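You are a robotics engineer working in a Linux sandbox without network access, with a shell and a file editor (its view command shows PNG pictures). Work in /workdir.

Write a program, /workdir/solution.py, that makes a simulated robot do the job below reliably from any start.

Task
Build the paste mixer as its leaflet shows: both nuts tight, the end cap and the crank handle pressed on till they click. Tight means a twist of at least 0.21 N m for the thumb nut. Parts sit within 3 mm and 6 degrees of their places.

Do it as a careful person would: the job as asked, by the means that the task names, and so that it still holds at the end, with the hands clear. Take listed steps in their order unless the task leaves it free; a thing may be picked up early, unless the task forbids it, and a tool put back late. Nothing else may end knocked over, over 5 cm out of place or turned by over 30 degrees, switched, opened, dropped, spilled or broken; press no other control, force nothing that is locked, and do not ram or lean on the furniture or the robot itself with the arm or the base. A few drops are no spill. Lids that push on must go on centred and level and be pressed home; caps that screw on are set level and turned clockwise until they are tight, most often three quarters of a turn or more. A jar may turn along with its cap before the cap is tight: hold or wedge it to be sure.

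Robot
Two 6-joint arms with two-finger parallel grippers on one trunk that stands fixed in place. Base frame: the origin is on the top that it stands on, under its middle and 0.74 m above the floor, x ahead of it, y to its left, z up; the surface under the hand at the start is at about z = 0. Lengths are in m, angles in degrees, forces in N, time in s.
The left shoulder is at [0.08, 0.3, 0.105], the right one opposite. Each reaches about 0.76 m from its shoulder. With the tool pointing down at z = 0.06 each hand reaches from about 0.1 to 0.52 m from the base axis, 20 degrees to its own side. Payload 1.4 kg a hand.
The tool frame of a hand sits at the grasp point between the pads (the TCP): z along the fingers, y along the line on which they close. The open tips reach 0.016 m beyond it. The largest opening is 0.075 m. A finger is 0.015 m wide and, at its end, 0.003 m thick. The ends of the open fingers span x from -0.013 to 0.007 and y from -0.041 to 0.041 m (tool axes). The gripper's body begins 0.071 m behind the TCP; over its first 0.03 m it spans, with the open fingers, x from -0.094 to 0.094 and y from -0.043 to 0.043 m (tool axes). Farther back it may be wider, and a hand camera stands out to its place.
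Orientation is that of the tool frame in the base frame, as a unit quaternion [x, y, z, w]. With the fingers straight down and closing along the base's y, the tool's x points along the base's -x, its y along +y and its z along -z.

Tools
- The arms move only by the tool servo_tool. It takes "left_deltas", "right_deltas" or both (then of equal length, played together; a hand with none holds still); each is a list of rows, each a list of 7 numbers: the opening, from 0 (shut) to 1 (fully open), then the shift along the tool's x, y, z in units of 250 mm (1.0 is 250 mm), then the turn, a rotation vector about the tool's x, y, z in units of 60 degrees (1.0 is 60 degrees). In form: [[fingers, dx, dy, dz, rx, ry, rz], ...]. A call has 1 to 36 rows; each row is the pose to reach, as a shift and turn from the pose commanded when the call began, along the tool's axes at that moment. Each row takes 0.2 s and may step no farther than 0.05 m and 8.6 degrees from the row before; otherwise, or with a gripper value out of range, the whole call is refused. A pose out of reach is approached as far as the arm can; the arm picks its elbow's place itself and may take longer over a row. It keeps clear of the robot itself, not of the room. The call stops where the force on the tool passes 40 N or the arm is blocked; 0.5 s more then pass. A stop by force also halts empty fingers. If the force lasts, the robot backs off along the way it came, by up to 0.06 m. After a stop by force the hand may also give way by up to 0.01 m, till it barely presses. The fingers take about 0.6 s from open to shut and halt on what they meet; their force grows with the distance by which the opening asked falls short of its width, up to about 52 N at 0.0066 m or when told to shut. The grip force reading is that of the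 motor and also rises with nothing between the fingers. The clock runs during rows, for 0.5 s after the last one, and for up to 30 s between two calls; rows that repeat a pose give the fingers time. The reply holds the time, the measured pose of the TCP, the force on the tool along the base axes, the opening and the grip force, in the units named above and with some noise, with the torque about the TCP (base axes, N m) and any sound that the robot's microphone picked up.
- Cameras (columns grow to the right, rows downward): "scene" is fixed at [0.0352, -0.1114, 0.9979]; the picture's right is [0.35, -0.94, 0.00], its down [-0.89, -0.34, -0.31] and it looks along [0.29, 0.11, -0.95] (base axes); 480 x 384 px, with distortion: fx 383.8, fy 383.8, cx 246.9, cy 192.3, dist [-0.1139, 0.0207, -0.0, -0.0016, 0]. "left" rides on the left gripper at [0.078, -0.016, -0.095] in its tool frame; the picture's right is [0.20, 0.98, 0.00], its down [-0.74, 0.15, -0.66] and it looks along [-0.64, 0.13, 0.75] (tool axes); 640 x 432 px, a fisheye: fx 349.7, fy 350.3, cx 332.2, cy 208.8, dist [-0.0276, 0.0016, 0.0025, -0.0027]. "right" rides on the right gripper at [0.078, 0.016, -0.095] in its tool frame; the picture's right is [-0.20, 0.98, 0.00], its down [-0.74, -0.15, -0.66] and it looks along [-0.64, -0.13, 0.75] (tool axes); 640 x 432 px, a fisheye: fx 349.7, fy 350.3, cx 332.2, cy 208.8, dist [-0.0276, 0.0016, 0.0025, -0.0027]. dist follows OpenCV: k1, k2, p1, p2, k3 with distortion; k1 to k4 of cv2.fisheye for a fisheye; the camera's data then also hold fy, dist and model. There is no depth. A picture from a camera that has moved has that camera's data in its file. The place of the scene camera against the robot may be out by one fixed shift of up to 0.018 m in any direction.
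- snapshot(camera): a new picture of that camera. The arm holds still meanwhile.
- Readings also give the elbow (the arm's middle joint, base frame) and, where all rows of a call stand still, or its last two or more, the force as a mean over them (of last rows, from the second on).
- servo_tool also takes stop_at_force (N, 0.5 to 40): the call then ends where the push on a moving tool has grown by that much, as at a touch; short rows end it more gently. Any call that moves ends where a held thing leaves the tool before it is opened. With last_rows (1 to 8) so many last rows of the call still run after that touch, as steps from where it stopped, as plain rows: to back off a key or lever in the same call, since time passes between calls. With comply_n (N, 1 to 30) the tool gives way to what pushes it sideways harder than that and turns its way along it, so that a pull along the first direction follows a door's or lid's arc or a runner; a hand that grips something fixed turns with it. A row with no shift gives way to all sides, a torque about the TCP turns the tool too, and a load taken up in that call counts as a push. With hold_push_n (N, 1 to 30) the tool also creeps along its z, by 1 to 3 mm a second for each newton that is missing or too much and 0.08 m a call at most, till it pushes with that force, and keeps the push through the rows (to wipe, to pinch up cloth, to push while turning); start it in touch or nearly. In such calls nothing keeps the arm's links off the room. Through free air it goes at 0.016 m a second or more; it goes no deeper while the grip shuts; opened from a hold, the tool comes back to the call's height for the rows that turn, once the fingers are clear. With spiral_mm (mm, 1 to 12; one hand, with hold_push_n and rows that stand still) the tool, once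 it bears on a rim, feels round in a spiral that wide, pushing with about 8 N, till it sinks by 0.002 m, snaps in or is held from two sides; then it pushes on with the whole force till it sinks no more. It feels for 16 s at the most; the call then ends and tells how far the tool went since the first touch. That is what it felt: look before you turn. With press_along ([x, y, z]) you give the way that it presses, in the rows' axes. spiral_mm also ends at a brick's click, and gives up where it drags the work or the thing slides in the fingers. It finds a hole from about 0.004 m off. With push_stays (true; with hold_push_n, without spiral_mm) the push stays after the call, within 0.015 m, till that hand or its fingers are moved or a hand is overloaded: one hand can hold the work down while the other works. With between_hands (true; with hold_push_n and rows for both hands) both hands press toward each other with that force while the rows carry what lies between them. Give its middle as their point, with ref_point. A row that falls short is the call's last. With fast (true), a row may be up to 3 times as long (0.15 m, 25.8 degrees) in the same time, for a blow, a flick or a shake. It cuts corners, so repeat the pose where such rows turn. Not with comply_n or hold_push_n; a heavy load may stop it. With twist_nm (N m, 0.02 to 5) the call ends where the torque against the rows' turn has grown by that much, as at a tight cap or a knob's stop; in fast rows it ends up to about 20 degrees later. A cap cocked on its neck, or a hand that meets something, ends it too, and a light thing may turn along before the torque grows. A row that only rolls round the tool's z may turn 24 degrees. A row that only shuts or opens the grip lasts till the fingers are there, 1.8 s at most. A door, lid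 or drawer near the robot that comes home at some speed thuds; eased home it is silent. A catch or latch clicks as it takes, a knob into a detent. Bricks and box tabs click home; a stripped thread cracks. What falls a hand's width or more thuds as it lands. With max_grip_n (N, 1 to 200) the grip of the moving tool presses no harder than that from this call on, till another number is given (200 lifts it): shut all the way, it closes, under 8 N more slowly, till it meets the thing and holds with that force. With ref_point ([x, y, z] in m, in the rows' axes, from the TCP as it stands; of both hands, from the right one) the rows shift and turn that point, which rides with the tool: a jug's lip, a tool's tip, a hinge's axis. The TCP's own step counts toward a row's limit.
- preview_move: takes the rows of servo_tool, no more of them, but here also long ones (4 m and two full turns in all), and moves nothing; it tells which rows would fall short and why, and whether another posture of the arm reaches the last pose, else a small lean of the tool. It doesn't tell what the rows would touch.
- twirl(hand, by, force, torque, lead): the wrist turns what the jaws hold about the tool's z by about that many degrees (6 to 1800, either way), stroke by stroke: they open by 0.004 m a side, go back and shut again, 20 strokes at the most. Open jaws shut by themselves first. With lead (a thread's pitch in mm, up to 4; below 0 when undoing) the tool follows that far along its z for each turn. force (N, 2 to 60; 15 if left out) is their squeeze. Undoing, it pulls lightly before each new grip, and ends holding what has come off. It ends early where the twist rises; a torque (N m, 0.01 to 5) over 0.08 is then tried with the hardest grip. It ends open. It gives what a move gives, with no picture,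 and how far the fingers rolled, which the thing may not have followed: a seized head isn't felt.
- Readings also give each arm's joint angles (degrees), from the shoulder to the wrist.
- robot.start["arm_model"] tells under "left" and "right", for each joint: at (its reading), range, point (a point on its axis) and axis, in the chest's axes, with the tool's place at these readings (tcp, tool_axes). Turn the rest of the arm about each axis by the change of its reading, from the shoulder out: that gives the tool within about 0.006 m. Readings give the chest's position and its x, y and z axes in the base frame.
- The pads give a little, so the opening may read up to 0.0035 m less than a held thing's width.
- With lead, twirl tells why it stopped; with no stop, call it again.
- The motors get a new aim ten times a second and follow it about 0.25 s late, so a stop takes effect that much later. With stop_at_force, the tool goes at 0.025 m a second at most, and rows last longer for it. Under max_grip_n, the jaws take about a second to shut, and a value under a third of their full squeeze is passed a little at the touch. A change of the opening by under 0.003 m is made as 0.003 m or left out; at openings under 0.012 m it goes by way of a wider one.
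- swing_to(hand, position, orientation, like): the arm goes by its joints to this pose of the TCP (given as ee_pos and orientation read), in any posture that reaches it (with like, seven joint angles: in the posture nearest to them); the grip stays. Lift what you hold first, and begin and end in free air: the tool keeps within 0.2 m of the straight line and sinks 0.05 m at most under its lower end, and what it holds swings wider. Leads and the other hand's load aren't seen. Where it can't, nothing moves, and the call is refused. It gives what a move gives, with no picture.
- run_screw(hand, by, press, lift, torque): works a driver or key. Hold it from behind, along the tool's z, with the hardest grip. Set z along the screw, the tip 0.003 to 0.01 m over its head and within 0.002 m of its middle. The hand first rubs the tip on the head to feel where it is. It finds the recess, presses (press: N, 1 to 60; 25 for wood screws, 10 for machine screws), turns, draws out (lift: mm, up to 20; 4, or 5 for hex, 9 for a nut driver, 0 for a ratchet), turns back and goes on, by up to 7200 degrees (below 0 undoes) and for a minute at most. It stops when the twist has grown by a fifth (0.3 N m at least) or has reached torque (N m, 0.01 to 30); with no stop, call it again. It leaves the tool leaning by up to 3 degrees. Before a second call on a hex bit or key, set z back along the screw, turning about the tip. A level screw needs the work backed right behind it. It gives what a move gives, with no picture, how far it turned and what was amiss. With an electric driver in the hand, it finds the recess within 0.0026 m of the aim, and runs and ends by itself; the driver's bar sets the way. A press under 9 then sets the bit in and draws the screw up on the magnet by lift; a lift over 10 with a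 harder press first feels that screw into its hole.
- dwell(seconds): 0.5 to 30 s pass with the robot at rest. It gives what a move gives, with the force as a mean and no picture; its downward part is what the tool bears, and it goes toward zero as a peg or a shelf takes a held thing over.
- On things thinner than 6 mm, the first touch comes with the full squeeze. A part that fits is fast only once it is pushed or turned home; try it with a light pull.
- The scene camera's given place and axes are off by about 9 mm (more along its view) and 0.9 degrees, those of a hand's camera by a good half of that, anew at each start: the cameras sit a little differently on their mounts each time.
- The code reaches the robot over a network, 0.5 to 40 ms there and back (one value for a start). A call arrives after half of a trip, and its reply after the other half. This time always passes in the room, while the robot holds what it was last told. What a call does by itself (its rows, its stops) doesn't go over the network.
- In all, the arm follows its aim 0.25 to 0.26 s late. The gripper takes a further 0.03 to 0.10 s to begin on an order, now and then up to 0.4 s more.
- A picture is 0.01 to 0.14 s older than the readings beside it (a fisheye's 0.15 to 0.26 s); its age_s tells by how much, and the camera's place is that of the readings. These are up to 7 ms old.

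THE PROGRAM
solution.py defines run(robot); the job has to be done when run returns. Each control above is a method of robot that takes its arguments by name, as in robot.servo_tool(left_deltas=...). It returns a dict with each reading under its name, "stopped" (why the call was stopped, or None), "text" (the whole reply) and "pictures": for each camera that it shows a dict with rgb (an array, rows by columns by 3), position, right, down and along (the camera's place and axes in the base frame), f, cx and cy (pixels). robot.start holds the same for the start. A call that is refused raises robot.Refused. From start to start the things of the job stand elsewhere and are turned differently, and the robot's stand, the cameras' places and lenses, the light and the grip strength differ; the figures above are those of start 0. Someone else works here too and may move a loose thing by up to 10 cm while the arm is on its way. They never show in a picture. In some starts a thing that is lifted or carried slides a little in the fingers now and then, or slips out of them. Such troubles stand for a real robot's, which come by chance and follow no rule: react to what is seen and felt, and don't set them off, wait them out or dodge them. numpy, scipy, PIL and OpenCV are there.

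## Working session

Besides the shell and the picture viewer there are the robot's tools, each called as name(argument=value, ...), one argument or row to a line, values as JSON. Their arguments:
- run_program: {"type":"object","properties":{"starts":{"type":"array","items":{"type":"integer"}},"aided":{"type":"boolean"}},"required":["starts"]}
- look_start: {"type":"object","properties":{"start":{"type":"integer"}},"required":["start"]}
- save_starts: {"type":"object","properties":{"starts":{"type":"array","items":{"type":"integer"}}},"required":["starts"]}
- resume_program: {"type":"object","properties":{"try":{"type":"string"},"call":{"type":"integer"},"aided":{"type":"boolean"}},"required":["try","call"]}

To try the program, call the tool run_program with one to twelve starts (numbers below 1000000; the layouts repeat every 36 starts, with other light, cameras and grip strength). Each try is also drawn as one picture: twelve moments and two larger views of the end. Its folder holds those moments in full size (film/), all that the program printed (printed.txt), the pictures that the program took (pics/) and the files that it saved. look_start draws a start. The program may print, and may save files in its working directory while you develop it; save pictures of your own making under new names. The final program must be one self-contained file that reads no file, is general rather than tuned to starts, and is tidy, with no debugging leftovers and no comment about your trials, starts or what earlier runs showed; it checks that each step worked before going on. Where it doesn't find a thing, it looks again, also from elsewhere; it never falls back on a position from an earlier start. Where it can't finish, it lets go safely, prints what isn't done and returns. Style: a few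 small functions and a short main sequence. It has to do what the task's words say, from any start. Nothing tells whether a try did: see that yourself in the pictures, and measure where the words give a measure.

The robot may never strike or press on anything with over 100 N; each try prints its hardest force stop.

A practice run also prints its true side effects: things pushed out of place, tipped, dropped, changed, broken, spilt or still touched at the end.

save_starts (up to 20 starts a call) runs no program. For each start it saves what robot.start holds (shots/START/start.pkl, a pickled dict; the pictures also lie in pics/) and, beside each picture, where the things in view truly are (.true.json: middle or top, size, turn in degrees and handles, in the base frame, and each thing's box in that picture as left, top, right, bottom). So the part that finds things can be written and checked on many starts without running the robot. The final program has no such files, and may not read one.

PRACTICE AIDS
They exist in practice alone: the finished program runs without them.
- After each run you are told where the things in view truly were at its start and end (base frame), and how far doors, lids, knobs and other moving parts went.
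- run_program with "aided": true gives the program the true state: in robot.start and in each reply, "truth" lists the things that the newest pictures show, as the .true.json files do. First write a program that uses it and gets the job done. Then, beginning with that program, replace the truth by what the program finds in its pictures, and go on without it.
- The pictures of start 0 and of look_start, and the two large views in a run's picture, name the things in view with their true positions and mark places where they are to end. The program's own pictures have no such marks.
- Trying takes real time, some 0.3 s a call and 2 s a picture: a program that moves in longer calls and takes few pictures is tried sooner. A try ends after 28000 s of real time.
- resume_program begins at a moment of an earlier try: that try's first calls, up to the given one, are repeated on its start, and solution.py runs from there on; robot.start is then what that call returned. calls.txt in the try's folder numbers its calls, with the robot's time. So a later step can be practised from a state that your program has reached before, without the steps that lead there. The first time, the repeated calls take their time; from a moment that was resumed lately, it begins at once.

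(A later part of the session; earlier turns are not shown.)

```bash
cd /workdir && cat src/50_vision.py src/55_find.py
```

```text
# ---------------------------------------------------------------- seeing

OPPONENT = np.float32([[0.15, 0.15, 0.15], [1, -1, 0], [0.45, 0.45, -0.9]])


def tone(rgb):
    """Brightness, redness and yellowness on a log scale, where light and colour cast only add a constant."""
    return np.log(np.float32(rgb) + 12) @ OPPONENT.T


def sample(image, pixels):
    return cv2.remap(image, np.float32(pixels), None, cv2.INTER_LINEAR, borderMode=cv2.BORDER_REPLICATE)


def likeness(seen, expected):
    """1 where a step in tone is the expected one, 0 where there is none, below 0 where it is the reverse."""
    dot = lambda a, b: np.einsum("...c,...c->...", a, b)
    return 2 * dot(seen, expected) / (dot(seen, seen) + dot(expected, expected))


class View:
    """A picture of a hand camera, with the arm's readings at that time."""

    def __init__(self, arm, picture):
        self.arm, self.reading, self.width = arm, arm.reading, arm.width
        self.focal, self.axis = np.array([picture["f"], picture["fy"]]), np.array([picture["cx"], picture["cy"]])
        self.lens = np.r_[picture["dist"][::-1], 1]
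        self.rgb = np.float32(picture["rgb"])
        self.clear = np.float32(self.shows(np.indices(self.rgb.shape[1::-1]).T)).copy()
        for body in arm.fingers:
            points = np.vstack([solid.points for solid in body.solids])
            pixels = np.int32(self.project(moved(inv(arm.camera.local) @ body.local, points)))
            for z in np.arange(-0.06, 0.02, 0.01):
                cv2.fillConvexPoly(self.clear, cv2.convexHull(pixels[np.abs(points[:, 2] - z) < 0.009]), 0)
        rail = np.c_[np.full(9, 0.01), np.linspace(-0.08, 0.08, 9), np.full(9, -0.055)]
        rail = self.project(moved(inv(arm.camera.local), rail))
        cv2.fillPoly(self.clear, [np.int32(np.vstack([rail, rail[::-1] + [0, 300]]))], 0)
        self.clear = cv2.erode(self.clear, np.ones((9, 9)))
        self.rgb *= np.float32(GREY / (np.median(self.rgb[self.clear > 0][::50], 0) + 1))
        self.tone = tone(cv2.GaussianBlur(self.rgb, (0, 0), 0.8))

    def recall(self):
        self.arm.assume(self.reading, self.width)
        return self.arm.camera.pose

    def project(self, points):
        out = np.hypot(points[..., 0], points[..., 1]) + 1e-12
        angle = np.arctan2(out, points[..., 2])
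        bent = angle * np.polyval(self.lens, np.minimum(angle, 1.3) ** 2)
        return points[..., :2] * (bent / out)[..., None] * self.focal + self.axis

    def shows(self, pixels, border=5):
        inside = (pixels > border) & (pixels < np.array(self.rgb.shape[1::-1]) - border)
        return inside.all(-1) & (norm((pixels - self.axis) / self.focal, axis=-1) < 0.98)


class Outline:
    """The edges of a body that a view ought to show, each with the step in tone across it."""

    def __init__(self, view, body, solids=None):
        camera, T = view.recall(), body.pose
        self.view, self.body, self.base = view, body, inv(camera) @ T
        solids = [solid for solid in solids or body.solids if solid.paint]
        pieces = [solid.outline(inv(self.base)[:3, 3]) for solid in solids]
        points, tangents, normals = (np.vstack(a) for a in zip(*pieces))
        paints = np.repeat([solid.paint for solid in solids], [len(p[0]) for p in pieces], 0)
        pixels, ahead, beside = (view.project(moved(self.base, points + d)) for d in (0, tangents, 0.1 * MM * normals))
        clear, behind = backdrop(body.world, camera[:3, 3], moved(T, points + 0.6 * MM * normals))
        steps = tone(paints) - tone(behind)
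        keep = clear & view.shows(pixels) & (norm(steps, axis=1) > 0.1)
        across = unit((ahead - pixels)[:, ::-1] * [1, -1])
        across *= np.sign(np.sum(across * (beside - pixels), 1, keepdims=True))
        self.points, self.across, self.steps = points[keep], across[keep], steps[keep]
        self.lengths = np.minimum(norm(ahead - pixels, axis=1), 6)[keep]
        self.length = self.lengths.sum()

    def placed(self, twist):
        """The points' pixels once the body has moved by a twist, and how they follow a further one."""
        twists = twist + np.vstack([np.zeros(6), 1e-5 * np.eye(6)])
        pixels = self.view.project(moved(self.base @ from_twist(twists), self.points))
        return pixels[0], (pixels[1:] - pixels[0]) / 1e-5

    def search(self, doubt):
        """The best of many poses within the doubt, found by narrowing in on the good ones."""
        values, vectors = np.linalg.eigh(doubt)
        root = (vectors * np.sqrt(np.abs(values))).T
        some = np.searchsorted(np.cumsum(self.lengths), (np.arange(90) + 0.5) / 90 * self.length)
        best, scatter = np.zeros(6), 2.25 * np.eye(6)
        for _ in range(8):
            pixels, J = self.placed(best @ root)
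            pixels, J, across = pixels[some], np.tensordot(root, J[:, some], 1), self.across[some]
            slide = np.einsum("knc,nc->nk", J, across)
            reach = np.sqrt(np.mean(np.sum(slide @ scatter * slide, 1)))
            if reach < 1.2:
                break
            tries = RANDOM.multivariate_normal(np.zeros(6), scatter, 300)
            at, apart = pixels + np.tensordot(tries, J, 1), np.clip(reach / 3, 1.5, 12) * across
            seen = sample(self.view.tone, at - apart) - sample(self.view.tone, at + apart)
            scores = likeness(seen, self.steps[some]).mean(1) - 0.004 * np.sum((best + tries) ** 2, 1)
            good = tries[np.argsort(-scores)[:24]]
            best, scatter = best + good[:8].mean(0), np.cov(good.T) + 0.02 * scatter
        return best @ root

    def edges(self, pixels, reach):
        """How far out from each pixel its edge lies, and whether there is one."""
        offsets = np.arange(-reach - 3, reach + 3.1, 0.5)
        colours = sample(self.view.rgb, pixels[:, None] + offsets[:, None] * self.across[:, None])
        tones = tone(gaussian_filter1d(colours, 1.2, axis=1))
        steps = tones[:, 3:-9] - tones[:, 9:-3]
        strength = np.einsum("nkc,nc->nk", steps, unit(self.steps))
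        rows, peak = np.arange(len(pixels)), (strength * (1 - 0.3 * (offsets[6:-6] / reach) ** 2)).argmax(1)
        window = colours[rows[:, None], peak[:, None] + np.arange(13)] @ OPPONENT.T
        profile = np.einsum("nkc,nc->nk", window, window[:, -4:].mean(1) - window[:, :4].mean(1))
        slope = np.maximum(gaussian_filter1d(profile, 1, axis=1, order=1), 0) ** 2 + 1e-9
        out = offsets[peak] + slope @ np.arange(13) / slope.sum(1) / 2 + 0.4 * norm(self.steps[:, 1:], axis=1)
        return out, (likeness(steps[rows, peak], self.steps) > 0.3) & (np.abs(out) < reach)

    def fit(self, doubt):
        """Lays the outline on the picture's edges and returns the share of it that found one."""
        if self.length < 25:
            return 0.0
        self.twist = self.search(doubt)
        for reach in (4, 3, 2.5):
            pixels, J = self.placed(self.twist)
            out, found = self.edges(pixels, reach)
            A = np.einsum("knc,nc->nk", J, self.across)
            wanted = out + A @ self.twist
            for _ in range(3):
                weights = found * self.lengths / (1 + (out / (reach / 4)) ** 2) ** 2 * 60 / (self.length + 150)
                swell = weights / (weights.sum() + 0.35**-2)
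                B = (A - swell @ A).T * weights
                self.information, self.pull = B @ A, B @ wanted
                self.twist = np.linalg.solve(np.eye(6) + doubt @ self.information, doubt @ self.pull)
                out = wanted - A @ self.twist
                self.swell = swell @ out
                out -= swell @ out
        self.good, self.out = found & (np.abs(out) < 1.0), out
        return self.lengths @ self.good / self.length


def backdrop(world, eye, points, ignore=()):
    """Whether the eye sees each point, and the paint of what lies behind it."""
    (front, depth), paint = np.full((2, len(points)), np.inf), np.tile(GREY, (len(points), 1))
    rays = unit(points - eye)
    for body in world.bodies:
        if body.known and body not in ignore:
            to_body = inv(body.pose)
            origin = moved(to_body, eye)[0]
            toward = (body.middle - origin) @ to_body[:3, :3]
            near = np.flatnonzero(toward @ toward - np.maximum(rays @ toward, 0) ** 2 < body.size @ body.size / 4)
            for solid in body.solids if len(near) else []:
                hit = solid.hit(origin, moved(to_body, points[near]))
                front[near], first = np.minimum(front[near], hit), hit < depth[near]
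                if solid.paint:
                    depth[near[first]], paint[near[first]] = hit[first], solid.paint
    return (1 - front) * norm(points - eye, axis=1) < 4 * MM, paint


def match(view, body, least=0.5):
    """Corrects the belief by how the view shows the body. Returns the outline's matched share and its length."""
    outline = Outline(view, body)
    share = outline.fit(body.doubt(view.arm.camera))
    if share > least:
        body.world.update(body.against(view.arm.camera), outline.information, outline.pull)
    return share, outline.length


def track(view, body, jolt, axes=None):
    """Matches a body that may have had a jolt, which is believed only if it halves the outline's misfit."""
    world, before = body.world, body.world.saved()
    calm = match(view, body)[0]
    best = calm, world.saved()
    for _ in range(2 * (calm < 0.88)):
        world.restore(before)
        for scale in (1, 0.25):
            body.loosen(scale * jolt, axes)
            share = match(view, body, 0.35)[0]
        if share > max(best[0], (1 + calm) / 2):
            note("  jolt", body.name, "%.2f -> %.2f" % (best[0], share))  #DEV
            best = share, world.saved()
    world.restore(best[1])
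    return best[0]
# ---------------------------------------------------------------- finding things

CELL = 2.5 * MM
MAP_X, MAP_Y = np.arange(-0.06, 0.7, CELL), np.arange(-0.7, 0.86, CELL)


def top_view(views, height):
    """The views' tones on a level plane, against those of the bare table."""
    total, weights = np.zeros((len(MAP_X), len(MAP_Y), 3), np.float32), 1e-3
    coarse = np.dstack(np.meshgrid(MAP_X[::4] + 1.5 * CELL, MAP_Y[::4] + 1.5 * CELL, height, indexing="ij"))
    fine = lambda grid: cv2.resize(np.float32(grid), total.shape[1::-1])
    for view in views:
        points = moved(inv(view.recall()), coarse)
        pixels = fine(view.project(points))
        weight = (sample(view.clear, pixels) * fine(norm(points, axis=-1) ** -6))[..., None]
        total, weights = total + weight * sample(view.tone, pixels), weights + weight
    plan = (total + 1e-3 * tone(GREY)) / weights - tone(GREY)
    table = cv2.medianBlur(np.uint8(np.clip(128 + 200 * plan[::4, ::4], 0, 255)), 15)
    return plan - np.clip(fine(table) - 128, [-80, -12, -12], [80, 12, 12]).astype(np.float32) / 200


def footprint(solids, T):
    """A filter that answers to the solids' shape, seen from above, on a ground of another colour."""
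    reach = max(norm(moved(T, solid.points)[:, :2], axis=1).max() for solid in solids) + 15 * MM
    grid = np.arange(-round(reach / CELL), round(reach / CELL) + 1) * CELL
    points = moved(inv(T), np.dstack(np.meshgrid(grid, grid, 0, indexing="ij")).reshape(-1, 3))
    hits = np.min([solid.hit(moved(inv(T), 5 * UP)[0], points) for solid in solids], 0)
    inside = np.float32(np.isfinite(hits)).reshape(len(grid), -1)
    around = cv2.dilate(inside, np.ones((9, 9))) - cv2.dilate(inside, np.ones((3, 3)))
    return inside / inside.sum() - around / around.sum()


def guesses(body, views, near):
    """Poses on the table where the body's colour and size fit, the best first."""
    main, found = body.solids[0], []
    allowed = np.ones((len(MAP_X), len(MAP_Y)), bool)
    if near is not None:
        allowed = np.hypot(MAP_X[:, None] - near[0], MAP_Y - near[1]) < near[2]
    for rest in RESTS[body.name]:
        middle, tall = moved(rest, (main.low + main.high) / 2)[0, 2], rest[2, 2] * np.ptp(main.z)
        plans = [top_view(views, middle + share * tall) for share in ((-0.35, 0.35) if tall > 25 * MM else (0,))]
        colour = np.maximum(likeness(plans, tone(main.paint) - tone(GREY)).min(0), 0) ** 3 * ~taken(body)
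        symmetric = rest[2, 2] > 0.9 and (body.name in ROUND or body.name in TEETH)
        step = np.clip(6 * MM / body.size[0] * 2, 4 * DEG, 20 * DEG)
        poses = spin(np.arange(0, step if symmetric else np.pi, step)) @ rest
        alike = [solid for solid in body.solids if solid.paint == main.paint]
        answers = np.array([cv2.filter2D(colour, -1, footprint(alike, T)) for T in poses])
        best = answers.max(0)
        for i, j in np.argwhere((best == cv2.dilate(best, np.ones((15, 15)))) & (best > 0.08) & allowed):
            found.append((best[i, j], pose([MAP_X[i], MAP_Y[j], 0]) @ poses[answers[:, i, j].argmax()]))
    return [T for _, T in sorted(found, key=lambda f: -f[0])]


def taken(body):
    """Where other things stand on the map."""
    mask = np.zeros((len(MAP_X), len(MAP_Y)), np.uint8)
    for other in body.world.bodies:
        if other.known and other is not body and other.parent is body.world:
            points = moved(other.pose, other.solids[0].points)[:, 1::-1]
            cv2.fillConvexPoly(mask, cv2.convexHull(np.int32((points - [MAP_Y[0], MAP_X[0]]) / CELL + 0.5)), 1)
    return cv2.dilate(mask, np.ones((3, 3))) > 0


def lookalikes(body, T):
    """The poses that differ from this one only in small features."""
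    if body.name in TEETH:
        return list(T @ spin(np.arange(TEETH[body.name] // 4) * 2 * np.pi / TEETH[body.name]))
    if body.name in ("deck", "cover", "crank") or abs(T[2, 2]) < 0.5:
        main = body.solids[0]
        middle = pose(moved(T, (main.low + main.high) / 2)[0])
        return [T, middle @ spin(np.pi) @ inv(middle) @ T]
    return [T]


def lay(body, T, mm, degrees):
    """Supposes that the body rests on the table, within so much of this pose."""
    if abs(T[2, 2]) > 0.9 and body.name in ROUND:
        degrees = 0
    height, tilt = (6, 3) if body.name in ("deck", "cover") else (0.3, 0.8) if abs(T[2, 2]) < 0.5 else (0.05, 0.03)
    main = body.solids[0]
    body.put(body.world, T, spread([mm, mm, height], [tilt, tilt, degrees]),
             pose(moved(T, (main.low + main.high) / 2)[0]))
    body.known = True


def best_views(body, views, count):
    """The views that show most of the body."""
    def worth(view):
        points = moved(inv(view.recall()) @ body.pose, body.solids[0].points[::7])
        return np.mean(sample(view.clear, view.project(points)[None])[0] / norm(points, axis=1))
    return [view for view in sorted(views, key=worth, reverse=True)[:count] if worth(view) > 0.3]


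def trial(body, T, views):
    """How well the body fits the views near this pose, and the fitted pose. The belief stays as it was."""
    saved = body.world.saved()
    lay(body, T, 4, np.clip(0.4 / body.size[0], 3, 10))
    views = best_views(body, views, 4)
    first = [match(view, body, 0.35)[0] for view in views[:3]]
    shares = [(0.0, 1.0)]
    if max(first, default=0) > 0.4:
        lay(body, body.pose, 0.7, 2)
        shares += [match(view, body) for view in views]
    T = body.pose
    body.world.restore(saved)
    share, length = np.array(shares).T
    return share @ length / length.sum(), T


def locate(body, views, near=None):
    """Searches the views for a body that lies on the table."""
    body.known, trials = False, [(0.0, None)]
    for guess in guesses(body, views, near)[:6]:
        score, T = trial(body, guess, views)
        trials.append((score, T))
        trials += [trial(body, U, views) for U in lookalikes(body, T)[1:] if score > 0.3]
        if max(t[0] for t in trials) > 0.8:
            break
    score, T = max(trials, key=lambda t: t[0])
    note("locate", body.name, [round(t[0], 2) for t in trials[1:]])  #DEV
    if score > 0.55:
        lay(body, T, 2, 3)
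        for view in best_views(body, views, 6):
            match(view, body)
    return body.known
```

```bash
cd /workdir && cat src/60_motion.py src/65_plan.py
```

```text
# ---------------------------------------------------------------- moving

WIDEST = 75 * MM
ROW_UNITS, ROW_LIMITS = spread(250, 60), np.array([45 * MM, 8.2 * DEG])


def hand_balls(width):
    """Balls (x, y, z, radius) that cover the hand with its camera, in the tool frame."""
    balls = [[x, y, -84, 24] for x in (-6, -30, -54, -78) for y in (-33, 0, 33)]
    balls += [[-44, 0, -125, 44], [86, 12, -105, 23], [86, -12, -105, 23]]
    balls += [[x, 0, -115, 18] for x in (10, 35, 60)]
    for z in (14.5, 10, 5, -1, -8, -16, -25, -35, -46, -58):
        back, front, face, thick = (np.interp(z, FINGER[:, 0], column) for column in FINGER.T[1:])
        across = np.linspace(back + thick / 2, front - thick / 2, int((front - back) / max(5, 0.9 * thick)) + 1)
        balls += [[x, side * (width / MM / 2 + face + thick / 2), z, thick * 0.55] for x in across for side in (1, -1)]
    return np.array(balls) * MM


def wrist_balls(q):
    """Centres of balls, 42 mm in radius, that cover the wrist and the motor that stands out from it."""
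    points, axes, _ = chain(q)
    return np.concatenate([points[..., 3:5, :], points[..., 4:, :] - [[0.04], [0.07]] * axes[..., 4:5, :]], -2)


def room(world, points, radii, ignore=()):
    """The least gap between each set of balls and the table or any body."""
    gaps = points[..., 2].copy()
    for body in world.bodies:
        if body.known and body not in ignore:
            local = moved(inv(body.pose), points)
            near = (np.abs(local - body.middle) - body.size / 2).max(-1) < radii + 20 * MM
            for solid in body.solids if near.any() else []:
                gaps[near] = np.minimum(gaps[near], solid.gap(local[near]))
    return np.minimum((gaps - radii).min(-1), 20 * MM)


def through(points):
    """Closely spaced joint angles along straight legs."""
    legs = [np.linspace(a, b, int(norm((b - a) * [3, 3, 3, 2, 2, 1]) / (5 * DEG)) + 2)[1:] for a, b in zip(points, points[1:])]
    return np.vstack([points[0], *legs])


def thinned(path):
    """As few of the poses as the limits for one row allow."""
    kept = [path[0]]
    for here, beyond in zip(path[1:], path[2:]):
        if (norm(to_twist(inv(kept[-1]) @ beyond).reshape(2, 3), axis=1) > ROW_LIMITS).any():
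            kept.append(here)
    return np.array(kept[1:] + [path[-1]])


class Arm(Rig):
    """Moves one arm. Poses are true ones, in the base frame; aim is the pose last commanded, as the motors read."""

    def __init__(self, world, robot, side):
        super().__init__(world, side)
        self.robot, self.opening, self.load = robot, WIDEST, None
        self.mirror = np.array([self.sign, 1, 1, 1, self.sign, self.sign])
        self.read(robot.start)
        self.aim, self.lead, self.adrift = forward(self.reading), np.zeros(6), False

    def read(self, reply):
        tool = pose(reply[self.side + "_ee_pos"], Rotation.from_quat(reply[self.side + "_orientation"]).as_matrix())
        self.reply, self.reading, self.width = reply, inverse(inv(self.root) @ tool), reply[self.side + "_grip_width"]
        self.assume(self.reading, self.width)
        self.world.clicks += any(sound in str(reply.get("heard")) for sound in ("snap", "click"))

    def snap(self):
        picture = self.robot.snapshot(camera=self.side)["pictures"][self.side]
        self.assume(self.reading, self.width)
        self.view = View(self, picture)
        return self.view

    def play(self, path, **options):
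        """Sends poses as rows. Returns why the arm stopped early, if it did."""
        for poses in np.array_split(path, -(-len(path) // 36)):
            rows = np.c_[np.full(len(poses), self.opening / WIDEST), to_twist(inv(self.aim) @ poses) / ROW_UNITS]
            self.read(self.robot.servo_tool(**{self.side + "_deltas": rows.tolist()}, **options))
            if self.reply["stopped"] or "out of reach" in self.reply["text"]:
                self.aim, self.adrift = forward(self.reading), True
                return self.reply["stopped"] or "out of reach"
            self.aim = poses[-1]
        return None

    def follow(self, points, **options):
        return self.play(thinned(forward(through([inverse(self.aim), *points]))), **options)

    def room(self, T, width=None, ignore=(), laden=True):
        balls = hand_balls(max(self.width, self.opening) if width is None else width)
        if self.load and laden:
            points = moved(self.load.local, np.vstack([solid.points for solid in self.load.solids]))
            balls = np.vstack([balls, np.pad(points[::len(points) // 150 + 1], ((0, 0), (0, 1)))])
        wrist = moved(self.foot.pose, wrist_balls(inverse(inv(self.foot.pose) @ T)))
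        points, radii = np.concatenate([moved(T, balls[:, :3]), wrist], -2), np.r_[balls[:, 3], [42 * MM] * 4]
        return room(self.world, points, radii, (self.hand, *self.fingers, self.load, *ignore))

    def route(self, goal):
        """Joint angles to pass on a free way to the goal; the detour grows until there is one."""
        start = inverse(self.aim)
        gaps = lambda q: np.minimum(self.room(self.pose_at(q)), 12 * MM + 0.2 * fold(q))
        ends = gaps(np.array([start, goal]))
        for detour in np.linspace(0, 1, 250) ** 0.7:
            shares = np.array([[RANDOM.uniform(0, 0.4)], [RANDOM.uniform(0.6, 1)]])
            sideways = RANDOM.normal([0, -40, -10, 0, 0, 0], [15, 20, 25, 20, 15, 15], (2, 6)) * DEG
            points = [start, *np.clip(start + shares * (goal - start) + detour * sideways, LOW + DEG, HIGH - DEG), goal]
            path = through(points)
            places = forward(path)[:, :3, 3]
            away = norm(places[:, None] - places[[0, -1]], axis=2)
            if (gaps(path) > np.minimum((ends - MM + 0.15 * away).min(1), 12 * MM)).all():
                return points[1:]
        raise Setback("no free way for the arm")

    def travel(self, goal):
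        self.lead = np.zeros(6)
        stopped = self.follow(self.route(goal))
        if stopped:
            raise Setback(stopped)
        if self.adrift:
            T = self.root @ self.aim
            note("drift", show(inv(self.aim) @ forward(self.reading)))  #DEV
            self.read(self.robot.swing_to(hand=self.side, position=T[:3, 3].tolist(), like=self.reply[self.side + "_joint angles"],
                                          orientation=Rotation.from_matrix(T[:3, :3]).as_quat().tolist()))
            note("after", show(inv(self.aim) @ forward(self.reading)))  #DEV
            self.adrift = False
        self.expect_free()

    def expect_free(self):
        if norm((self.aim - forward(self.reading))[:3, 3]) > 9 * MM:
            self.glide(rise(5 * MM) @ self.hand.pose)
            raise Setback("something is in the arm's way")

    def glide(self, *poses, opening=None, pace=10 * MM, **options):
        """Sets the fingers, then moves the hand along straight lines through the poses, by so much a row at most."""
        path = [self.aim]
        if opening is not None:
            path, self.opening = 2 * path, min(opening, WIDEST)
        for T in poses:
            start, goal = path[-1], forward(np.clip(self.reading_for(T) + self.lead, LOW, HIGH))
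            twist = to_twist(inv(start) @ goal)
            count = int(max(norm(twist[:3]) / pace, norm(twist[3:]) / ROW_LIMITS[1] / (3 if options.get("fast") else 1))) + 1
            path += list(start @ from_twist(np.outer(np.arange(1, count + 1) / count, twist)))
        return self.play(np.array(path[1:]), **options)

    def leaning(self, T, force):
        """The pose to make for, so that the hand exerts a force while something holds it at T."""
        q = self.reading_for(T)
        return self.pose_at(q + lead_for(q, force))

    def lift(self, height, **options):
        """Raises the hand by so much, or as far as the arm reaches."""
        poses = rise(np.linspace(0, height, 9)) @ self.hand.pose
        reached = np.cumprod(slack(self.reading_for(poses)) > DEG)
        self.glide(poses[max(reached.sum() - 1, 0)], pace=15 * MM, **options)

    def settle(self, T, within):
        """Goes to the pose and leads the command until friction leaves the hand close enough, seen from above."""
        for _ in range(7):
            self.glide(T)
            if norm((self.hand.pose - T)[:3, 3] * [1, 1, 0.4]) < within:
                break
            self.lead = np.clip(self.lead + 0.5 * (self.reading_for(T) - self.reading), -1.5 * DEG, 1.5 * DEG)

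    def park(self):
        goal = np.radians([25, -40, 112, 84, 0, 0]) * self.mirror
        if norm(goal - self.reading) > 5 * DEG:
            self.travel(goal)

    @property
    def pads(self):
        return self.hand.pose @ pose(PAD)

    @property
    def other(self):
        return next(arm for arm in self.world.arms if arm is not self)
# ---------------------------------------------------------------- choosing grips

TIPS = np.array([[7.3, 0, 15.7], [-3.8, 0, 15.7], [-16, 0, 2]]) * MM
GRIPS = {"long sleeve": (20, 41), "short sleeve": (20, 17), "bush": (18, 8.4), "drive gear": (18, 33),
         "small gear": (20, 19.2), "nut": (29.5, 10.5), "cap": (18, 9.7), "beater": (11, 73), "handle": (22, 20),
         "crank": (22, 8.4), "deck": (54, 1), "cover": (44, 1), "bowl": (10, 36)}


def pointing(place, azimuth, tilt):
    """Hand poses with the pads at a place; the fingers lean from straight down toward the azimuth."""
    return pose(place, turn(2, azimuth) @ turn(1, -tilt) @ np.diag([-1.0, 1, -1])) @ pose(-PAD)


def grips(part, T):
    """Ways to hold the part where it rests at T, as hand poses in the part's frame, and how poor each is."""
    height = GRIPS[part.name][1] * MM
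    tilts, around = np.radians(np.arange(-40, 61, 5))[:, None], np.radians(np.arange(0, 360, 15))
    if abs(T[2, 2]) < 0.7:
        along = heading(T[:3, 2]) + np.array([0, np.pi])
        hands = pointing(moved(T, height * UP)[0], along, tilts)
    elif part.name == "bowl":
        wall = pose([0, 53 * MM, height], turn(0, -14 * DEG))
        hands = (T @ spin(around) @ wall)[:, None, None] @ pointing(0 * UP, np.array([0, np.pi]), tilts[4:17:2])
    elif part.name in ("deck", "cover", "crank"):
        places = [[x * MM, 0, height + z * MM] for x in ((4, 14) if part.name == "crank" else range(-45, 46, 15))
                  for z in ((0,) if part.name == "crank" else (0, 6))]
        hands = T @ pointing(np.array(places)[:, None, None], np.array([0, np.pi]), tilts[2:19:2])
    else:
        hands = T @ pointing(height * UP, around, tilts[2::2])
    hands = hands.reshape(-1, 4, 4)
    pad = moved(hands, PAD)[:, 0, 2]
    tip = moved(hands, TIPS)[..., 2].min(1)
    held = inv(T) @ rise(np.maximum(pad - 7.2 * MM, 1.2 * MM) - tip) @ hands
    place = moved(held, PAD)[:, 0]
    cost = (np.arccos(-held[:, 2, 2].clip(-1, 1)) / (45 * DEG)) ** 2
    if part.name in ("deck", "cover"):
        cost += (place[:, 0] / (35 * MM)) ** 2 + place[:, 2] / (8 * MM)
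    if part.name == "crank":
        cost += place[:, 0] / (15 * MM)
    return held, cost


def strain(arm, T, lifts):
    """How awkward it is for the arm to hold the hand at each pose and at the given heights above it."""
    q = arm.reading_for(rise(np.array(lifts))[:, None] @ T)
    spare = slack(q).min(0)
    cost = 0.5 * np.exp(-spare / (8 * DEG)) + ((q[0, :, 4:] / np.radians([60, 150])) ** 2).sum(1)
    return np.where(spare > 3 * DEG, cost + np.exp(-fold(q).min(0) / (10 * MM)), np.inf)


def crowding(arm, T, width, ignore):
    gap = arm.room(rise(np.array([4, 25]) * MM)[:, None] @ T, width, (arm.other.hand, *arm.other.fingers, *ignore), False)
    return np.where(gap.min(0) > 1.5 * MM, np.exp(-gap / (3 * MM)).sum(0) * 4, np.inf)


def best_carry(arm, part, T, goals, lift, held=None):
    """The cheapest way for an arm to take the part from T to one of the goals: cost, grip and goal."""
    width = GRIPS[part.name][0] * MM
    if held is None:
        held, cost = grips(part, T)
        cost += strain(arm, T @ held, [0, 40 * MM])
        good = np.argsort(cost)[:min(np.isfinite(cost).sum(), 120)]
        held, cost = held[good], cost[good] + crowding(arm, T @ held[good], width + 11 * MM, [part])
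    else:
        held, cost = held[None], np.zeros(1)
    hands = (goals[:, None] @ held).reshape(-1, 4, 4)
    cost = np.tile(cost, len(goals)) + strain(arm, hands, [-10 * MM, lift + 10 * MM])
    order = np.argsort(cost)[:np.isfinite(cost).sum()]
    for batch in np.array_split(order[:900], range(60, min(len(order), 900), 60)):
        total = cost[batch] + crowding(arm, hands[batch], width + 7 * MM, [part])
        if np.isfinite(total).any():
            goal, grip = divmod(batch[total.argmin()], len(held))
            return total.min(), held[grip], goals[goal]
    return np.inf, None, None


def resting_places(part, count):
    """Poses for the part on bare table, well clear of everything else."""
    world = part.world
    free = cv2.distanceTransform(np.uint8(world.bare & ~taken(part)), cv2.DIST_L2, 5) * CELL
    cells = np.argwhere((free > 35 * MM) & (np.abs(MAP_X[:, None] - 0.32) < 0.18) & (np.abs(MAP_Y) < 0.45))
    cells = cells[RANDOM.integers(len(cells), size=10 * count)]
    places = pose(np.c_[MAP_X[cells[:, 0]], MAP_Y[cells[:, 1]], 0 * cells[:, 0]], turn(2, RANDOM.uniform(0, 7, len(cells))))
    places = places @ RESTS[part.name][0]
    cells = np.int32((moved(places, part.solids[0].points[::9])[..., :2] - [MAP_X[0], MAP_Y[0]]) / CELL)
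    return places[free[cells[..., 0], cells[..., 1]].min(1) > 22 * MM][:count]


def plan_carry(part, goals, lift):
    """Arm, grip and goal for the next carry, and whether the goal is just a stop on the table."""
    arms, T = part.world.arms, part.pose
    plans = [(*best_carry(arm, part, T, goals, lift), arm, False) for arm in arms]
    for k, stop in enumerate(resting_places(part, 80)):
        if min(plan[0] for plan in plans) < 5 + k / 6:
            break
        stops = pose(stop[:3, 3] * [1, 1, 0]) @ spin(np.arange(8) * np.pi / 4) if stop[2, 2] > 0.9 and part.name in ROUND \
            else stop[None]
        first = min(((*best_carry(arm, part, T, stops, 30 * MM), arm) for arm in arms), key=lambda plan: plan[0])
        if np.isfinite(first[0]):
            second = min(best_carry(arm, part, stop, goals, lift)[0] for arm in arms)
            plans.append((0.4 * first[0] + min(second, 30) + 2, *first[1:], True))
    cost, held, goal, arm, stop = min(plans, key=lambda plan: plan[0])
    note("plan", part.name, arm.side, "cost %.1f" % cost, "stop" if stop else "", len(plans), "tilt", None if held is None else round(np.arccos(-held[2, 2]) / DEG))  #DEV
    if not np.isfinite(cost):
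        raise Setback("no grip reaches the " + part.name)
    return arm, held, goal, stop


def plan_stroke(nut, seat):
    """The arm and the hand poses, about the upright nut, of the best clockwise stroke."""
    plans = []
    for arm in nut.world.arms:
        for tilt in range(0, 51, 5):
            held = pointing(11.5 * MM * UP, np.radians(np.arange(360, -360, -10)), tilt * DEG)
            cost = strain(arm, seat.pose @ held, [0, 35 * MM]) + crowding(arm, seat.pose @ held, 46 * MM, [nut]) / 4
            cost[1:][np.abs(np.diff(arm.reading_for(seat.pose @ held)[:, 5])) > 1] = np.inf
            for count in range(5, 22, 2):
                means = np.lib.stride_tricks.sliding_window_view(cost, count).mean(1)
                plans.append((means.min() + (tilt / 30) ** 2 + 50 / count, arm, held[means.argmin():][:count:2]))
    cost, arm, held = min(plans, key=lambda plan: plan[0])
    note("stroke", arm.side, "cost %.1f" % cost, "tilt", round(np.arccos(-held[0, 2, 2]) / DEG), "degrees", 20 * len(held) - 20)  #DEV
    if not np.isfinite(cost):
        raise Setback("no hand can turn the nut")
    return arm, held


def plan_press(part):
    """The arm and the hand pose that best set the shut fingertips on top of the part."""
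    top = moved(part.pose, part.size[2] * UP)[0]
    if part.name == "handle":
        top -= 4 * MM * part.parent.pose[:3, 0]
    hands = pointing(top, np.radians(np.arange(0, 360, 15)), np.radians(np.arange(10, 51, 5))[:, None]).reshape(-1, 4, 4)
    hands[:, :3, 3] += top - moved(hands, TIPS[0])[:, 0]
    plans = []
    for arm in part.world.arms:
        cost = strain(arm, hands, [-15 * MM, 25 * MM]) + crowding(arm, hands, 30 * MM, [part])
        cost += [(norm(lead_for(q, 25 * UP)[3:]) / (6 * DEG)) ** 2 for q in arm.reading_for(hands)]
        plans.append((cost.min(), arm, hands[cost.argmin()]))
    cost, arm, T = min(plans, key=lambda plan: plan[0])
    note("press", arm.side, "cost %.1f" % cost, "tilt", round(np.arccos(-T[2, 2]) / DEG), lead_for(arm.reading_for(T), -25 * UP) / DEG)  #DEV
    if not np.isfinite(cost):
        raise Setback("no hand can press the " + part.name)
    return arm, T
```

```bash
cd /workdir && cat src/70_look.py src/80_skills.py src/90_main.py
```

```text
# ---------------------------------------------------------------- looking

SWEEP = ([(yaw, -35, 108, 84, 0, 0) for yaw in (25, 0, -25, -50)]
         + [(yaw, -25, 100, 84, 25, -90) for yaw in (-25, 5, 35, 65, 95)]
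         + [(yaw, 12, 70, 80, -25, 90) for yaw in (20, 0, -20, -40, -60)]
         + [(yaw, -15, 95, 84, -20, 100) for yaw in (-65, -90)])


def sweep(arm):
    """Pictures of the whole table from high above."""
    views = []
    arm.other.park()
    arm.opening = 20 * MM
    for degrees in SWEEP:
        goal = np.radians(degrees) * arm.mirror
        if arm.room(arm.pose_at(goal)) > 12 * MM:
            arm.travel(goal)
            arm.play(arm.aim[None])
            views.append(arm.snap())
    arm.park()
    return views


def sight_fingers(arm):
    """Finds how the camera sits on the hand, from the fingers against the wall."""
    arm.follow([np.radians([0, 5, 70, 75, 0, 0]), np.radians([-10, -40, 90, 50, 0, 0]) * arm.mirror])
    for opening in (75, 50, 28):
        arm.glide(opening=opening * MM)
        view = arm.snap()
        shares = [match(view, finger)[0] for finger in arm.fingers]
        note("fingers", np.round(shares, 2))  #DEV
    arm.park()


def add_obstacle(world, solids, T=np.eye(4)):
    Body(world, "obstacle", solids, known=True).local = T


def map_obstacles(world, views):
    """Notes the leaflet and whatever else of wood or copper stands about, and where the table is bare."""
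    base, leaflet = world.all("base")[0], world.all("leaflet")[0]
    for T in guesses(leaflet, views, (0.62, base.centre[1], 0.15))[:1]:
        leaflet.local, leaflet.known = T @ spin(np.pi * (T[0, 1] < 0)), True
    plan = top_view(views, 12 * MM)
    brown = np.uint8((likeness(plan[..., 1:], (tone(WOOD) - tone(GREY))[1:]) > 0.75) & ~taken(world.arms[0].hand))
    tall = cv2.morphologyEx(brown, cv2.MORPH_OPEN, np.ones((13, 13)))
    for mask, height in ((tall, 100), (brown & ~cv2.dilate(tall, np.ones((9, 9))), 12)):
        for contour in cv2.findContours(mask, cv2.RETR_EXTERNAL, cv2.CHAIN_APPROX_SIMPLE)[0]:
            if np.ptp(contour, axis=0).max() * CELL > 45 * MM:
                add_obstacle(world, [Solid(GLOSS, [0, height], (contour[:, 0, ::-1] * CELL + [MAP_X[0], MAP_Y[0]]) / MM)])
    world.bare = np.tile(np.abs(MAP_Y - base.centre[1]) < 0.47, (len(MAP_X), 1))


def survey(world):
    """Calibrates both arms on the mixer's base and finds the parts."""
    add_obstacle(world, [lathe(GLOSS, [0, 60, 61, 600], [110, 110, 60, 60])])
    for arm in world.arms:
        add_obstacle(world, [Solid(GLOSS, [0, 20], box(76, 204)), Solid(GLOSS, [20, 160], disc(100))], rise(-0.105) @ arm.root)
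        sight_fingers(arm)
    world.views = views = [view for arm in world.arms for view in sweep(arm)]
    base = world.all("base")[0]
    T = guesses(base, views, None)[0]
    lay(base, T @ spin(np.pi * (T[1, 0] > 0)), 15, 5)
    shares = [match(view, base)[0] for view in best_views(base, views, 20)]
    note("base", np.round(shares, 2))  #DEV
    for body in list(world.bodies):
        if not body.known and body.name != "leaflet":
            locate(body, views)
    map_obstacles(world, views)
    world.now()


def look(arm, *bodies):
    """Takes a picture and matches the mixer and the given bodies. Returns the matched share of each."""
    view = arm.snap()
    for body in arm.world.bodies:
        if body.name in FRAMEWORK and body.fitted and body not in bodies:
            match(view, body, 0.6)
    return [match(view, body)[0] for body in bodies]


def viewpoints(arm, place, distance, steepest=10, flattest=60):
    """Joint angles from which the camera has a free sight of a place, the nearest first."""
    count = 3000
    T = pointing(0 * UP, RANDOM.uniform(-np.pi, np.pi, count), RANDOM.uniform(-35, 45, count) * DEG)
    T = T @ spin(RANDOM.uniform(-50, 50, count) * DEG, 0)
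    eye, spot = np.moveaxis(moved(T @ arm.camera.local, np.array([0 * UP, distance * unit(np.array([0, -0.27, 1]))])), 1, 0)
    T[:, :3, 3] += place - spot
    q, slope = arm.reading_for(T), np.arccos((eye - spot)[:, 2] / distance) / DEG
    good = np.flatnonzero((slack(q) > 3 * DEG) & (fold(q) > 0) & (slope > steepest) & (slope < flattest))[:150]
    good = good[arm.room(T[good]) > 15 * MM]
    good = good[np.argsort(norm(q[good] - arm.reading, axis=1))]
    return q[good], (place + eye - spot)[good]


def views_of(arm, place, distance, count, **slopes):
    """Pictures of a place from different sides."""
    views, (options, eyes) = [], viewpoints(arm, place, distance, **slopes)
    while len(views) < count and len(options):
        apart = 0.0
        if backdrop(arm.world, eyes[0], place[None], (arm.hand, *arm.fingers))[0][0]:
            arm.other.park()
            arm.travel(options[0])
            arm.play(arm.aim[None])
            views.append(arm.snap())
            apart = 0.5 * distance
        others = norm(eyes - eyes[0], axis=1) > apart
        options, eyes = options[others], eyes[others]
    return views


def find(part):
    """Looks for a part that is not where it was thought: near that place, behind the stand, then all over."""
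    world = part.world
    places = [part.centre * [1, 1, 0]] if part.known else []
    places += [stand.centre * [1, 1, 0] + [0.07, 0, 0] for stand in world.all("stand") if stand.known]
    part.known = part.fitted = False
    for place in places:
        arm = world.arms[int(place[1] < 0)]
        arm.other.park()
        views = views_of(arm, place + 20 * MM * UP, 0.26, 3, flattest=40)
        if views and locate(part, views, (*place[:2], 0.2)):
            break
    else:
        locate(part, [view for arm in world.arms for view in sweep(arm)])
    world.now()
    if not part.known:
        raise Setback("the %s is nowhere to be seen" % part.name)
# ---------------------------------------------------------------- handling

TIGHT = 0.33


class Seat:
    """Where a part belongs on another one (mm), how far it slides down to there, and how many turns of it fit."""

    def __init__(self, parent, x, z, depth, ways=24, phase=0):
        self.parent, self.depth, self.ways = parent, depth * MM, ways
        self.local = pose([x * MM, 0, z * MM], turn(2, phase * DEG))

    @property
    def pose(self):
        return self.parent.pose @ self.local

    def turns(self):
        return self.pose @ spin(np.arange(self.ways) * 2 * np.pi / self.ways)

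    def choose(self, T):
        self.local = inv(self.parent.pose) @ T

    def offset(self, part):
        return (inv(self.pose) @ part.pose)[:3, 3]

    def hand(self, part, height, twist=0.0):
        """The hand's pose that holds the part so high above the seat."""
        return self.pose @ rise(height) @ spin(twist) @ inv(part.local)


def sight_square(view, gear):
    """Tells by the square of a gear which of its teeth is which."""
    def score(T):
        gear.local = inv(gear.parent.pose) @ T
        outline = Outline(view, gear, [SQUARES[gear.name]])
        if not outline.length:
            return 0.0
        at, apart = outline.placed(np.zeros(6))[0], 2 * outline.across
        return likeness(sample(view.tone, [at - apart]) - sample(view.tone, [at + apart]), outline.steps).mean()
    before, options = gear.local, lookalikes(gear, gear.pose)
    scores = [score(T) for T in options]
    gear.local = before
    note("  square", ["%.2f" % s for s in scores], err(gear))  #DEV
    gear.recast(options[np.argmax(scores)])


def pick(arm, part, held):
    """Grips the part after looking at it from close by, and lifts it."""
    arm.other.park()
    arm.opening = GRIPS[part.name][0] * MM + 11 * MM
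    arm.travel(arm.reading_for(rise(40 * MM) @ part.pose @ held))
    for height, doubt in ((35 * MM, 3), (12 * MM, 1)):
        arm.glide(rise(height) @ part.pose @ held)
        arm.expect_free()
        part.loosen(spread([doubt, doubt, 0], [0, 0, doubt * (part.name not in ROUND)]), pose(part.centre))
        if look(arm, part)[0] < 0.4:
            arm.glide(rise(40 * MM) @ part.pose @ held)
            find(part)
            raise Setback("the %s was not where it had been seen" % part.name)
    arm.settle(rise(2 * MM) @ part.pose @ held, 1.0 * MM)
    arm.glide(part.pose @ held)
    look(arm, part)
    if part.name in TEETH:
        grip = part.pose @ held
        sight_square(arm.view, part)
        held = inv(part.pose) @ grip
    part.attach(arm.hand)
    arm.load, part.fitted = part, False
    arm.glide(opening=0, max_grip_n=200)
    note("gripped", part.name, "width %.1f" % (arm.width / MM), "off", show(inv(part.local @ held))[:3], err(part))  #DEV
    part.loosen(spread([1, 3, 1], [2, 2, 2]), arm.pads)
    part.tie(arm.hand, arm.hand.pose @ inv(held), spread([99, 0.5, 99], [3, 99, 9]), arm.pads)
    arm.glide(rise(40 * MM) @ arm.hand.pose)
    check_load(arm)


def check_load(arm):
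    """Looks whether the part is still in the fingers, and how."""
    part = arm.load
    if arm.width < 0.25 * GRIPS[part.name][0] * MM:
        raise Setback("the %s is not in the fingers" % part.name)
    before = part.local  #DEV
    look(arm)
    part.loosen(spread(0.2, 0.4), arm.pads)
    share = track(arm.view, part, spread([3, 0.3, 3], [1, 8, 1]), arm.pads)
    note("  held %.2f" % share, show(pose(-PAD) @ part.local @ inv(before) @ pose(PAD)), "w %.1f" % (arm.width / MM), err(part))  #DEV


def line_up(arm, part, seat):
    """Brings the held part just above the mouth of its seat."""
    seat.choose(min(seat.turns(), key=lambda T: norm(arm.reading_for(T @ inv(part.local)) - seat.planned)))
    arm.travel(arm.reading_for(seat.hand(part, seat.depth + 10 * MM)))
    for height, within in ((6 * MM, 1.2 * MM), (3 * MM, 0.6 * MM)):
        arm.glide(seat.hand(part, seat.depth + height))
        check_load(arm)
        if seat.parent.name not in FRAMEWORK:
            seat.parent.loosen(spread([0.3, 0.3, 0], 0.3))
            share = track(arm.view, seat.parent, spread([1.5, 1.5, 0.3], [2, 2, 4 * (seat.parent.name not in ROUND)]))
            note("  parent %.2f" % share, show(seat.parent.local), err(seat.parent))  #DEV
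        arm.settle(seat.hand(part, seat.depth + height), within)


def sink(arm, part, seat, twist=0.0):
    """Lowers the held part till it bears on something, and returns its height above the seat."""
    while True:
        goal = max(seat.offset(part)[2] - 8 * MM, -6 * MM)
        arm.glide(seat.hand(part, goal, twist), pace=3.5 * MM)
        height = seat.offset(part)[2]
        if height - goal > 5.5 * MM or height < 0:
            note("  sunk", seat.offset(part) / MM, "twist %.0f" % (twist / DEG), arm.reply[arm.side + "_force"], err(part))  #DEV
            return height


def rub(arm, part, seat, twist):
    """Slides the held part to and fro on what it bears on, from corner to corner, till it drops."""
    height = seat.offset(part)[2]
    T = seat.hand(part, height - MM, twist)
    for angle, force in zip(np.radians([45, 233, 37, 135, 323, 127, 280, 80, 190, 0]), np.linspace(1.5, 2.5, 10)):
        arm.glide(arm.leaning(T, seat.pose[:3, :3] @ turn(2, angle) @ [force, 0, -2]), pace=4 * MM)
        note("   rub", show(inv(seat.pose) @ part.pose))  #DEV
        if seat.offset(part)[2] < height - 2 * MM:
            return True
    return False


def ease_down(arm, part, seat, floor=0.0):
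    """Lowers the held part onto its seat; where it catches, it is rubbed about, then lifted and tried afresh."""
    height, tries, twist = sink(arm, part, seat), 0, 0.0
    while height > floor + min(2.5 + 0.5 * tries, 4) * MM:
        if not rub(arm, part, seat, twist):
            tries += 1
            if tries > (9 if part.name in TWIST else 3):
                raise Setback("the %s does not go down" % part.name)
            twist = TWIST.get(part.name, 0) * DEG * ((tries + 1) // 2) * (-1) ** tries
            arm.lead = np.zeros(6)
            arm.glide(seat.hand(part, height + 4 * MM))
            part.loosen(spread([1, 0.2, 1], [1, 3, 1]), arm.pads)
            check_load(arm)
            arm.settle(seat.hand(part, height + 3 * MM, twist), 0.8 * MM)
        height = sink(arm, part, seat, twist)


def let_go(arm, lift=40 * MM):
    part = arm.load
    arm.lead = np.zeros(6)
    arm.glide(arm.hand.pose)
    part.attach(arm.world)
    arm.load = None
    arm.lift(lift, opening=(GRIPS[part.name][0] + 7) * MM)


def set_down(arm, T):
    """Puts the held part on the table."""
    part = arm.load
    arm.travel(arm.reading_for(rise(30 * MM) @ T @ inv(part.local)))
    check_load(arm)
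    arm.glide(rise(6 * MM) @ T @ inv(part.local), rise(2 * MM) @ T @ inv(part.local), rise(-3 * MM) @ T @ inv(part.local))
    let_go(arm)
    lay(part, T, 3, 5)
    look(arm, part)


def fetch(part, seat):
    """Gets the part into a hand that can take it to the seat, by way of the table if need be."""
    for _ in range(4):
        arm, held, goal, stop = plan_carry(part, seat.turns(), seat.depth)
        seat.planned = arm.reading_for(goal @ held)
        pick(arm, part, held)
        if not stop:
            return arm
        set_down(arm, goal)
    raise Setback("the %s cannot be brought to its place" % part.name)


def confirm(arm, part, seat, height=0.0):
    """Looks whether the part sits on its seat, or so high above it at most."""
    part.attach(seat.parent)
    part.loosen(spread(0.5, 0.5))
    look(arm)
    share = track(arm.view, part, spread([1.5, 1.5, 3], [2, 2, 4 * (part.name not in ROUND)]))
    note("FITTED", part.name, "%.2f" % share, show(inv(seat.pose) @ part.pose), err(part))  #DEV
    if not height:
        part.loosen(spread([0, 0, 0.5], [0.5, 0.5, 0]))
        part.tie(seat.parent, seat.pose, spread([0.6, 0.6, 0.2], [0.3, 0.3, 99]))
    part.fitted = True


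def fit(part, seat, height=0.0):
    arm = fetch(part, seat)
    line_up(arm, part, seat)
    ease_down(arm, part, seat, height)
    let_go(arm, max(seat.depth, 35 * MM))
    confirm(arm, part, seat, height)


def screw_on(nut, seat):
    """Spins the nut down in a grip that slips once it bears, then tightens it slowly in a firm one."""
    if not nut.fitted:
        fit(nut, seat, 9 * MM)
    arm, held = plan_stroke(nut, seat)
    arm.other.park()
    arm.opening, drags = 44 * MM, []
    arm.travel(arm.reading_for(seat.pose @ rise(35 * MM) @ held[0]))
    for count in range(170 // (len(held) - 1)):
        stroke = seat.pose @ rise(np.clip(seat.offset(nut)[2], 0, 8 * MM)) @ held
        if count % 4 == 0:
            arm.settle(stroke[0], 1.5 * MM)
            nut.loosen(spread([0.2, 0.2, 2], 0))
            look(arm, nut)
        arm.glide(*stroke[1:], opening=0, max_grip_n=30, fast=True)
        drags.append(arm.reply[arm.side + "_moment"][2])
        if drags[-1] > np.median(drags) + 0.15 and seat.offset(nut)[2] < 4.5 * MM:
            break
        arm.glide(*stroke[-2::-1], opening=44 * MM, fast=True)
    note("  drags", drags, seat.offset(nut) / MM, err(nut))  #DEV
    free, middle = np.percentile(drags, 30), len(stroke) // 2
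    for _ in range(12):
        arm.glide(stroke[middle - 1], opening=44 * MM)
        for angle in np.radians(np.arange(4, 41, 4)):
            arm.glide(seat.pose @ spin(-angle) @ inv(seat.pose) @ stroke[middle - 1], opening=0, max_grip_n=200)
            drags.append(arm.reply[arm.side + "_moment"][2])
            note("  tighten %.2f" % drags[-1], (inverse(arm.aim) - arm.reading)[3:] / DEG, [t["yaw"] for t in D.truth if t["name"] == "thumb nut"])  #DEV
            if np.mean(drags[-2:]) - free > TIGHT:
                arm.glide(arm.hand.pose, rise(35 * MM) @ arm.hand.pose, opening=44 * MM)
                return confirm(arm, nut, seat)
    arm.glide(arm.hand.pose, rise(35 * MM) @ arm.hand.pose, opening=44 * MM)
    raise Setback("the nut does not get tight")


def bear_down(arm, forces):
    """Presses straight down, harder and harder, till something clicks or the hand slips."""
    clicks, T = arm.world.clicks, arm.hand.pose
    for force in forces:
        sunk = np.clip((arm.hand.pose - T)[2, 3], -10 * MM, 0)
        stopped = arm.glide(arm.leaning(rise(sunk) @ T, -force * UP), pace=4 * MM)
        shift = (arm.hand.pose - T)[:3, 3]
        note("  press", force, shift / MM, arm.reply[arm.side + "_force"], [(t["centre"][2], t["yaw"], t["tilt"]) for t in D.truth if t["name"] in ("crank arm", "crank handle", "end cap")])  #DEV
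        if stopped or arm.world.clicks > clicks or norm(shift * [2, 2, 1]) > 20 * MM:
            break
    arm.glide(arm.hand.pose)


def press_on(part, seat):
    """Starts the part on its pin, then presses it home with the shut fingers."""
    clicks = part.world.clicks
    if not part.fitted:
        arm = fetch(part, seat)
        line_up(arm, part, seat)
        ease_down(arm, part, seat, 3 * MM)
        let_go(arm)
        confirm(arm, part, seat, seat.depth)
    if part.world.clicks == clicks:
        arm, T = plan_press(part)
        arm.other.park()
        arm.travel(arm.reading_for(rise(20 * MM) @ T))
        arm.glide(rise(8 * MM) @ T, opening=0)
        arm.settle(rise(4 * MM) @ T, 0.8 * MM)
        arm.glide(T)
        bear_down(arm, range(3, 40, 3))
        arm.glide(rise(20 * MM) @ T)
        arm.glide(opening=30 * MM)
    confirm(arm, part, seat)
    if part.world.clicks == clicks:
        raise Setback("the %s has not clicked" % part.name)
# ---------------------------------------------------------------- the job

def steps(world):
    """The leaflet: each part, how it goes on, and where."""
    base, deck, drive, crank = (world.all(name)[0] for name in ("base", "deck", "drive gear", "crank"))
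    for x in (-POST, POST):
        yield "long sleeve", fit, Seat(base, x, 16, 115)
    yield "bowl", fit, Seat(base, 0, 16, 10)
    yield "deck", fit, Seat(base, 0, 72, 59, ways=1)
    yield "bush", fit, Seat(deck, PIN, 6, 20)
    for x, phase in ((-BEARING, 0), (BEARING, 15)):
        yield "beater", fit, Seat(deck, x, -50, 56, ways=12, phase=phase)
    yield "drive gear", fit, Seat(deck, PIN, 14, 12, ways=4)
    for beater in sorted(world.all("beater"), key=lambda body: norm(body.centre - drive.centre)):
        yield "small gear", fit, Seat(beater, 0, 64, 16, ways=4)
    for x in (-POST, POST):
        yield "short sleeve", fit, Seat(base, x, 78, 53)
    yield "cover", fit, Seat(base, 0, 108, 47, ways=1)
    for x in (-POST, POST):
        yield "nut", screw_on, Seat(base, x, 113, 18)
    drive.recast(max(drive.pose @ spin(np.arange(4) * np.pi / 2), key=lambda T: T[:3, 0] @ base.pose[:3, 0]))
    yield "crank", fit, Seat(drive, 0, 49, 20, ways=1)
    yield "cap", press_on, Seat(drive, 0, 59, 10)
    yield "handle", press_on, Seat(crank, THROW, 10, 20)


def free_hands(world, lift):
    """Puts down what a hand still holds, or notes that it is gone."""
    for arm in world.arms:
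        part = arm.load
        if part and arm.width < 0.25 * GRIPS[part.name][0] * MM:
            arm.load = None
            part.attach(world)
            arm.lift(lift)
            find(part)
        elif part:
            arm.lift(lift)
            stops = (resting_places(part, 40)[:, None] @ pose()).reshape(-1, 4, 4)
            stop = best_carry(arm, part, None, stops, 30 * MM, inv(part.local))[2]
            if stop is None:
                raise Setback("there is nowhere to put the " + part.name)
            set_down(arm, stop)


def install(world, name, skill, seat):
    """Does one step of the leaflet, afresh after each setback."""
    part = None
    for _ in range(5):
        try:
            free_hands(world, seat.depth + 10 * MM)
            if not (part and part.fitted):
                loose = [body for body in world.all(name) if not body.fitted]
                part = min(loose, key=lambda body: (not body.known, norm(body.centre - seat.pose[:3, 3])))
            if not part.known:
                find(part)
            skill(part, seat)
            return True
        except Setback as trouble:
            print("%s: %s" % (name, trouble))
            note("SETBACK", trouble)  #DEV
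    return False


def run(robot):
    world = World()
    for side in ("left", "right"):
        Arm(world, robot, side)
    for name, solids in SHAPES.items():
        for _ in range(1 + (name in PAIRS)):
            Body(world, name, solids)
    first = resume(world)  #DEV
    if first < 0: survey(world)
    world.all("base")[0].fitted = True
    for k, (name, skill, seat) in enumerate(steps(world)):
        if k < first: continue  #DEV
        checkpoint(world, k, name)  #DEV
        if not install(world, name, skill, seat):
            print("Not done: the %s and all that follows it." % name)
            break
    for arm in world.arms:
        arm.park()
```

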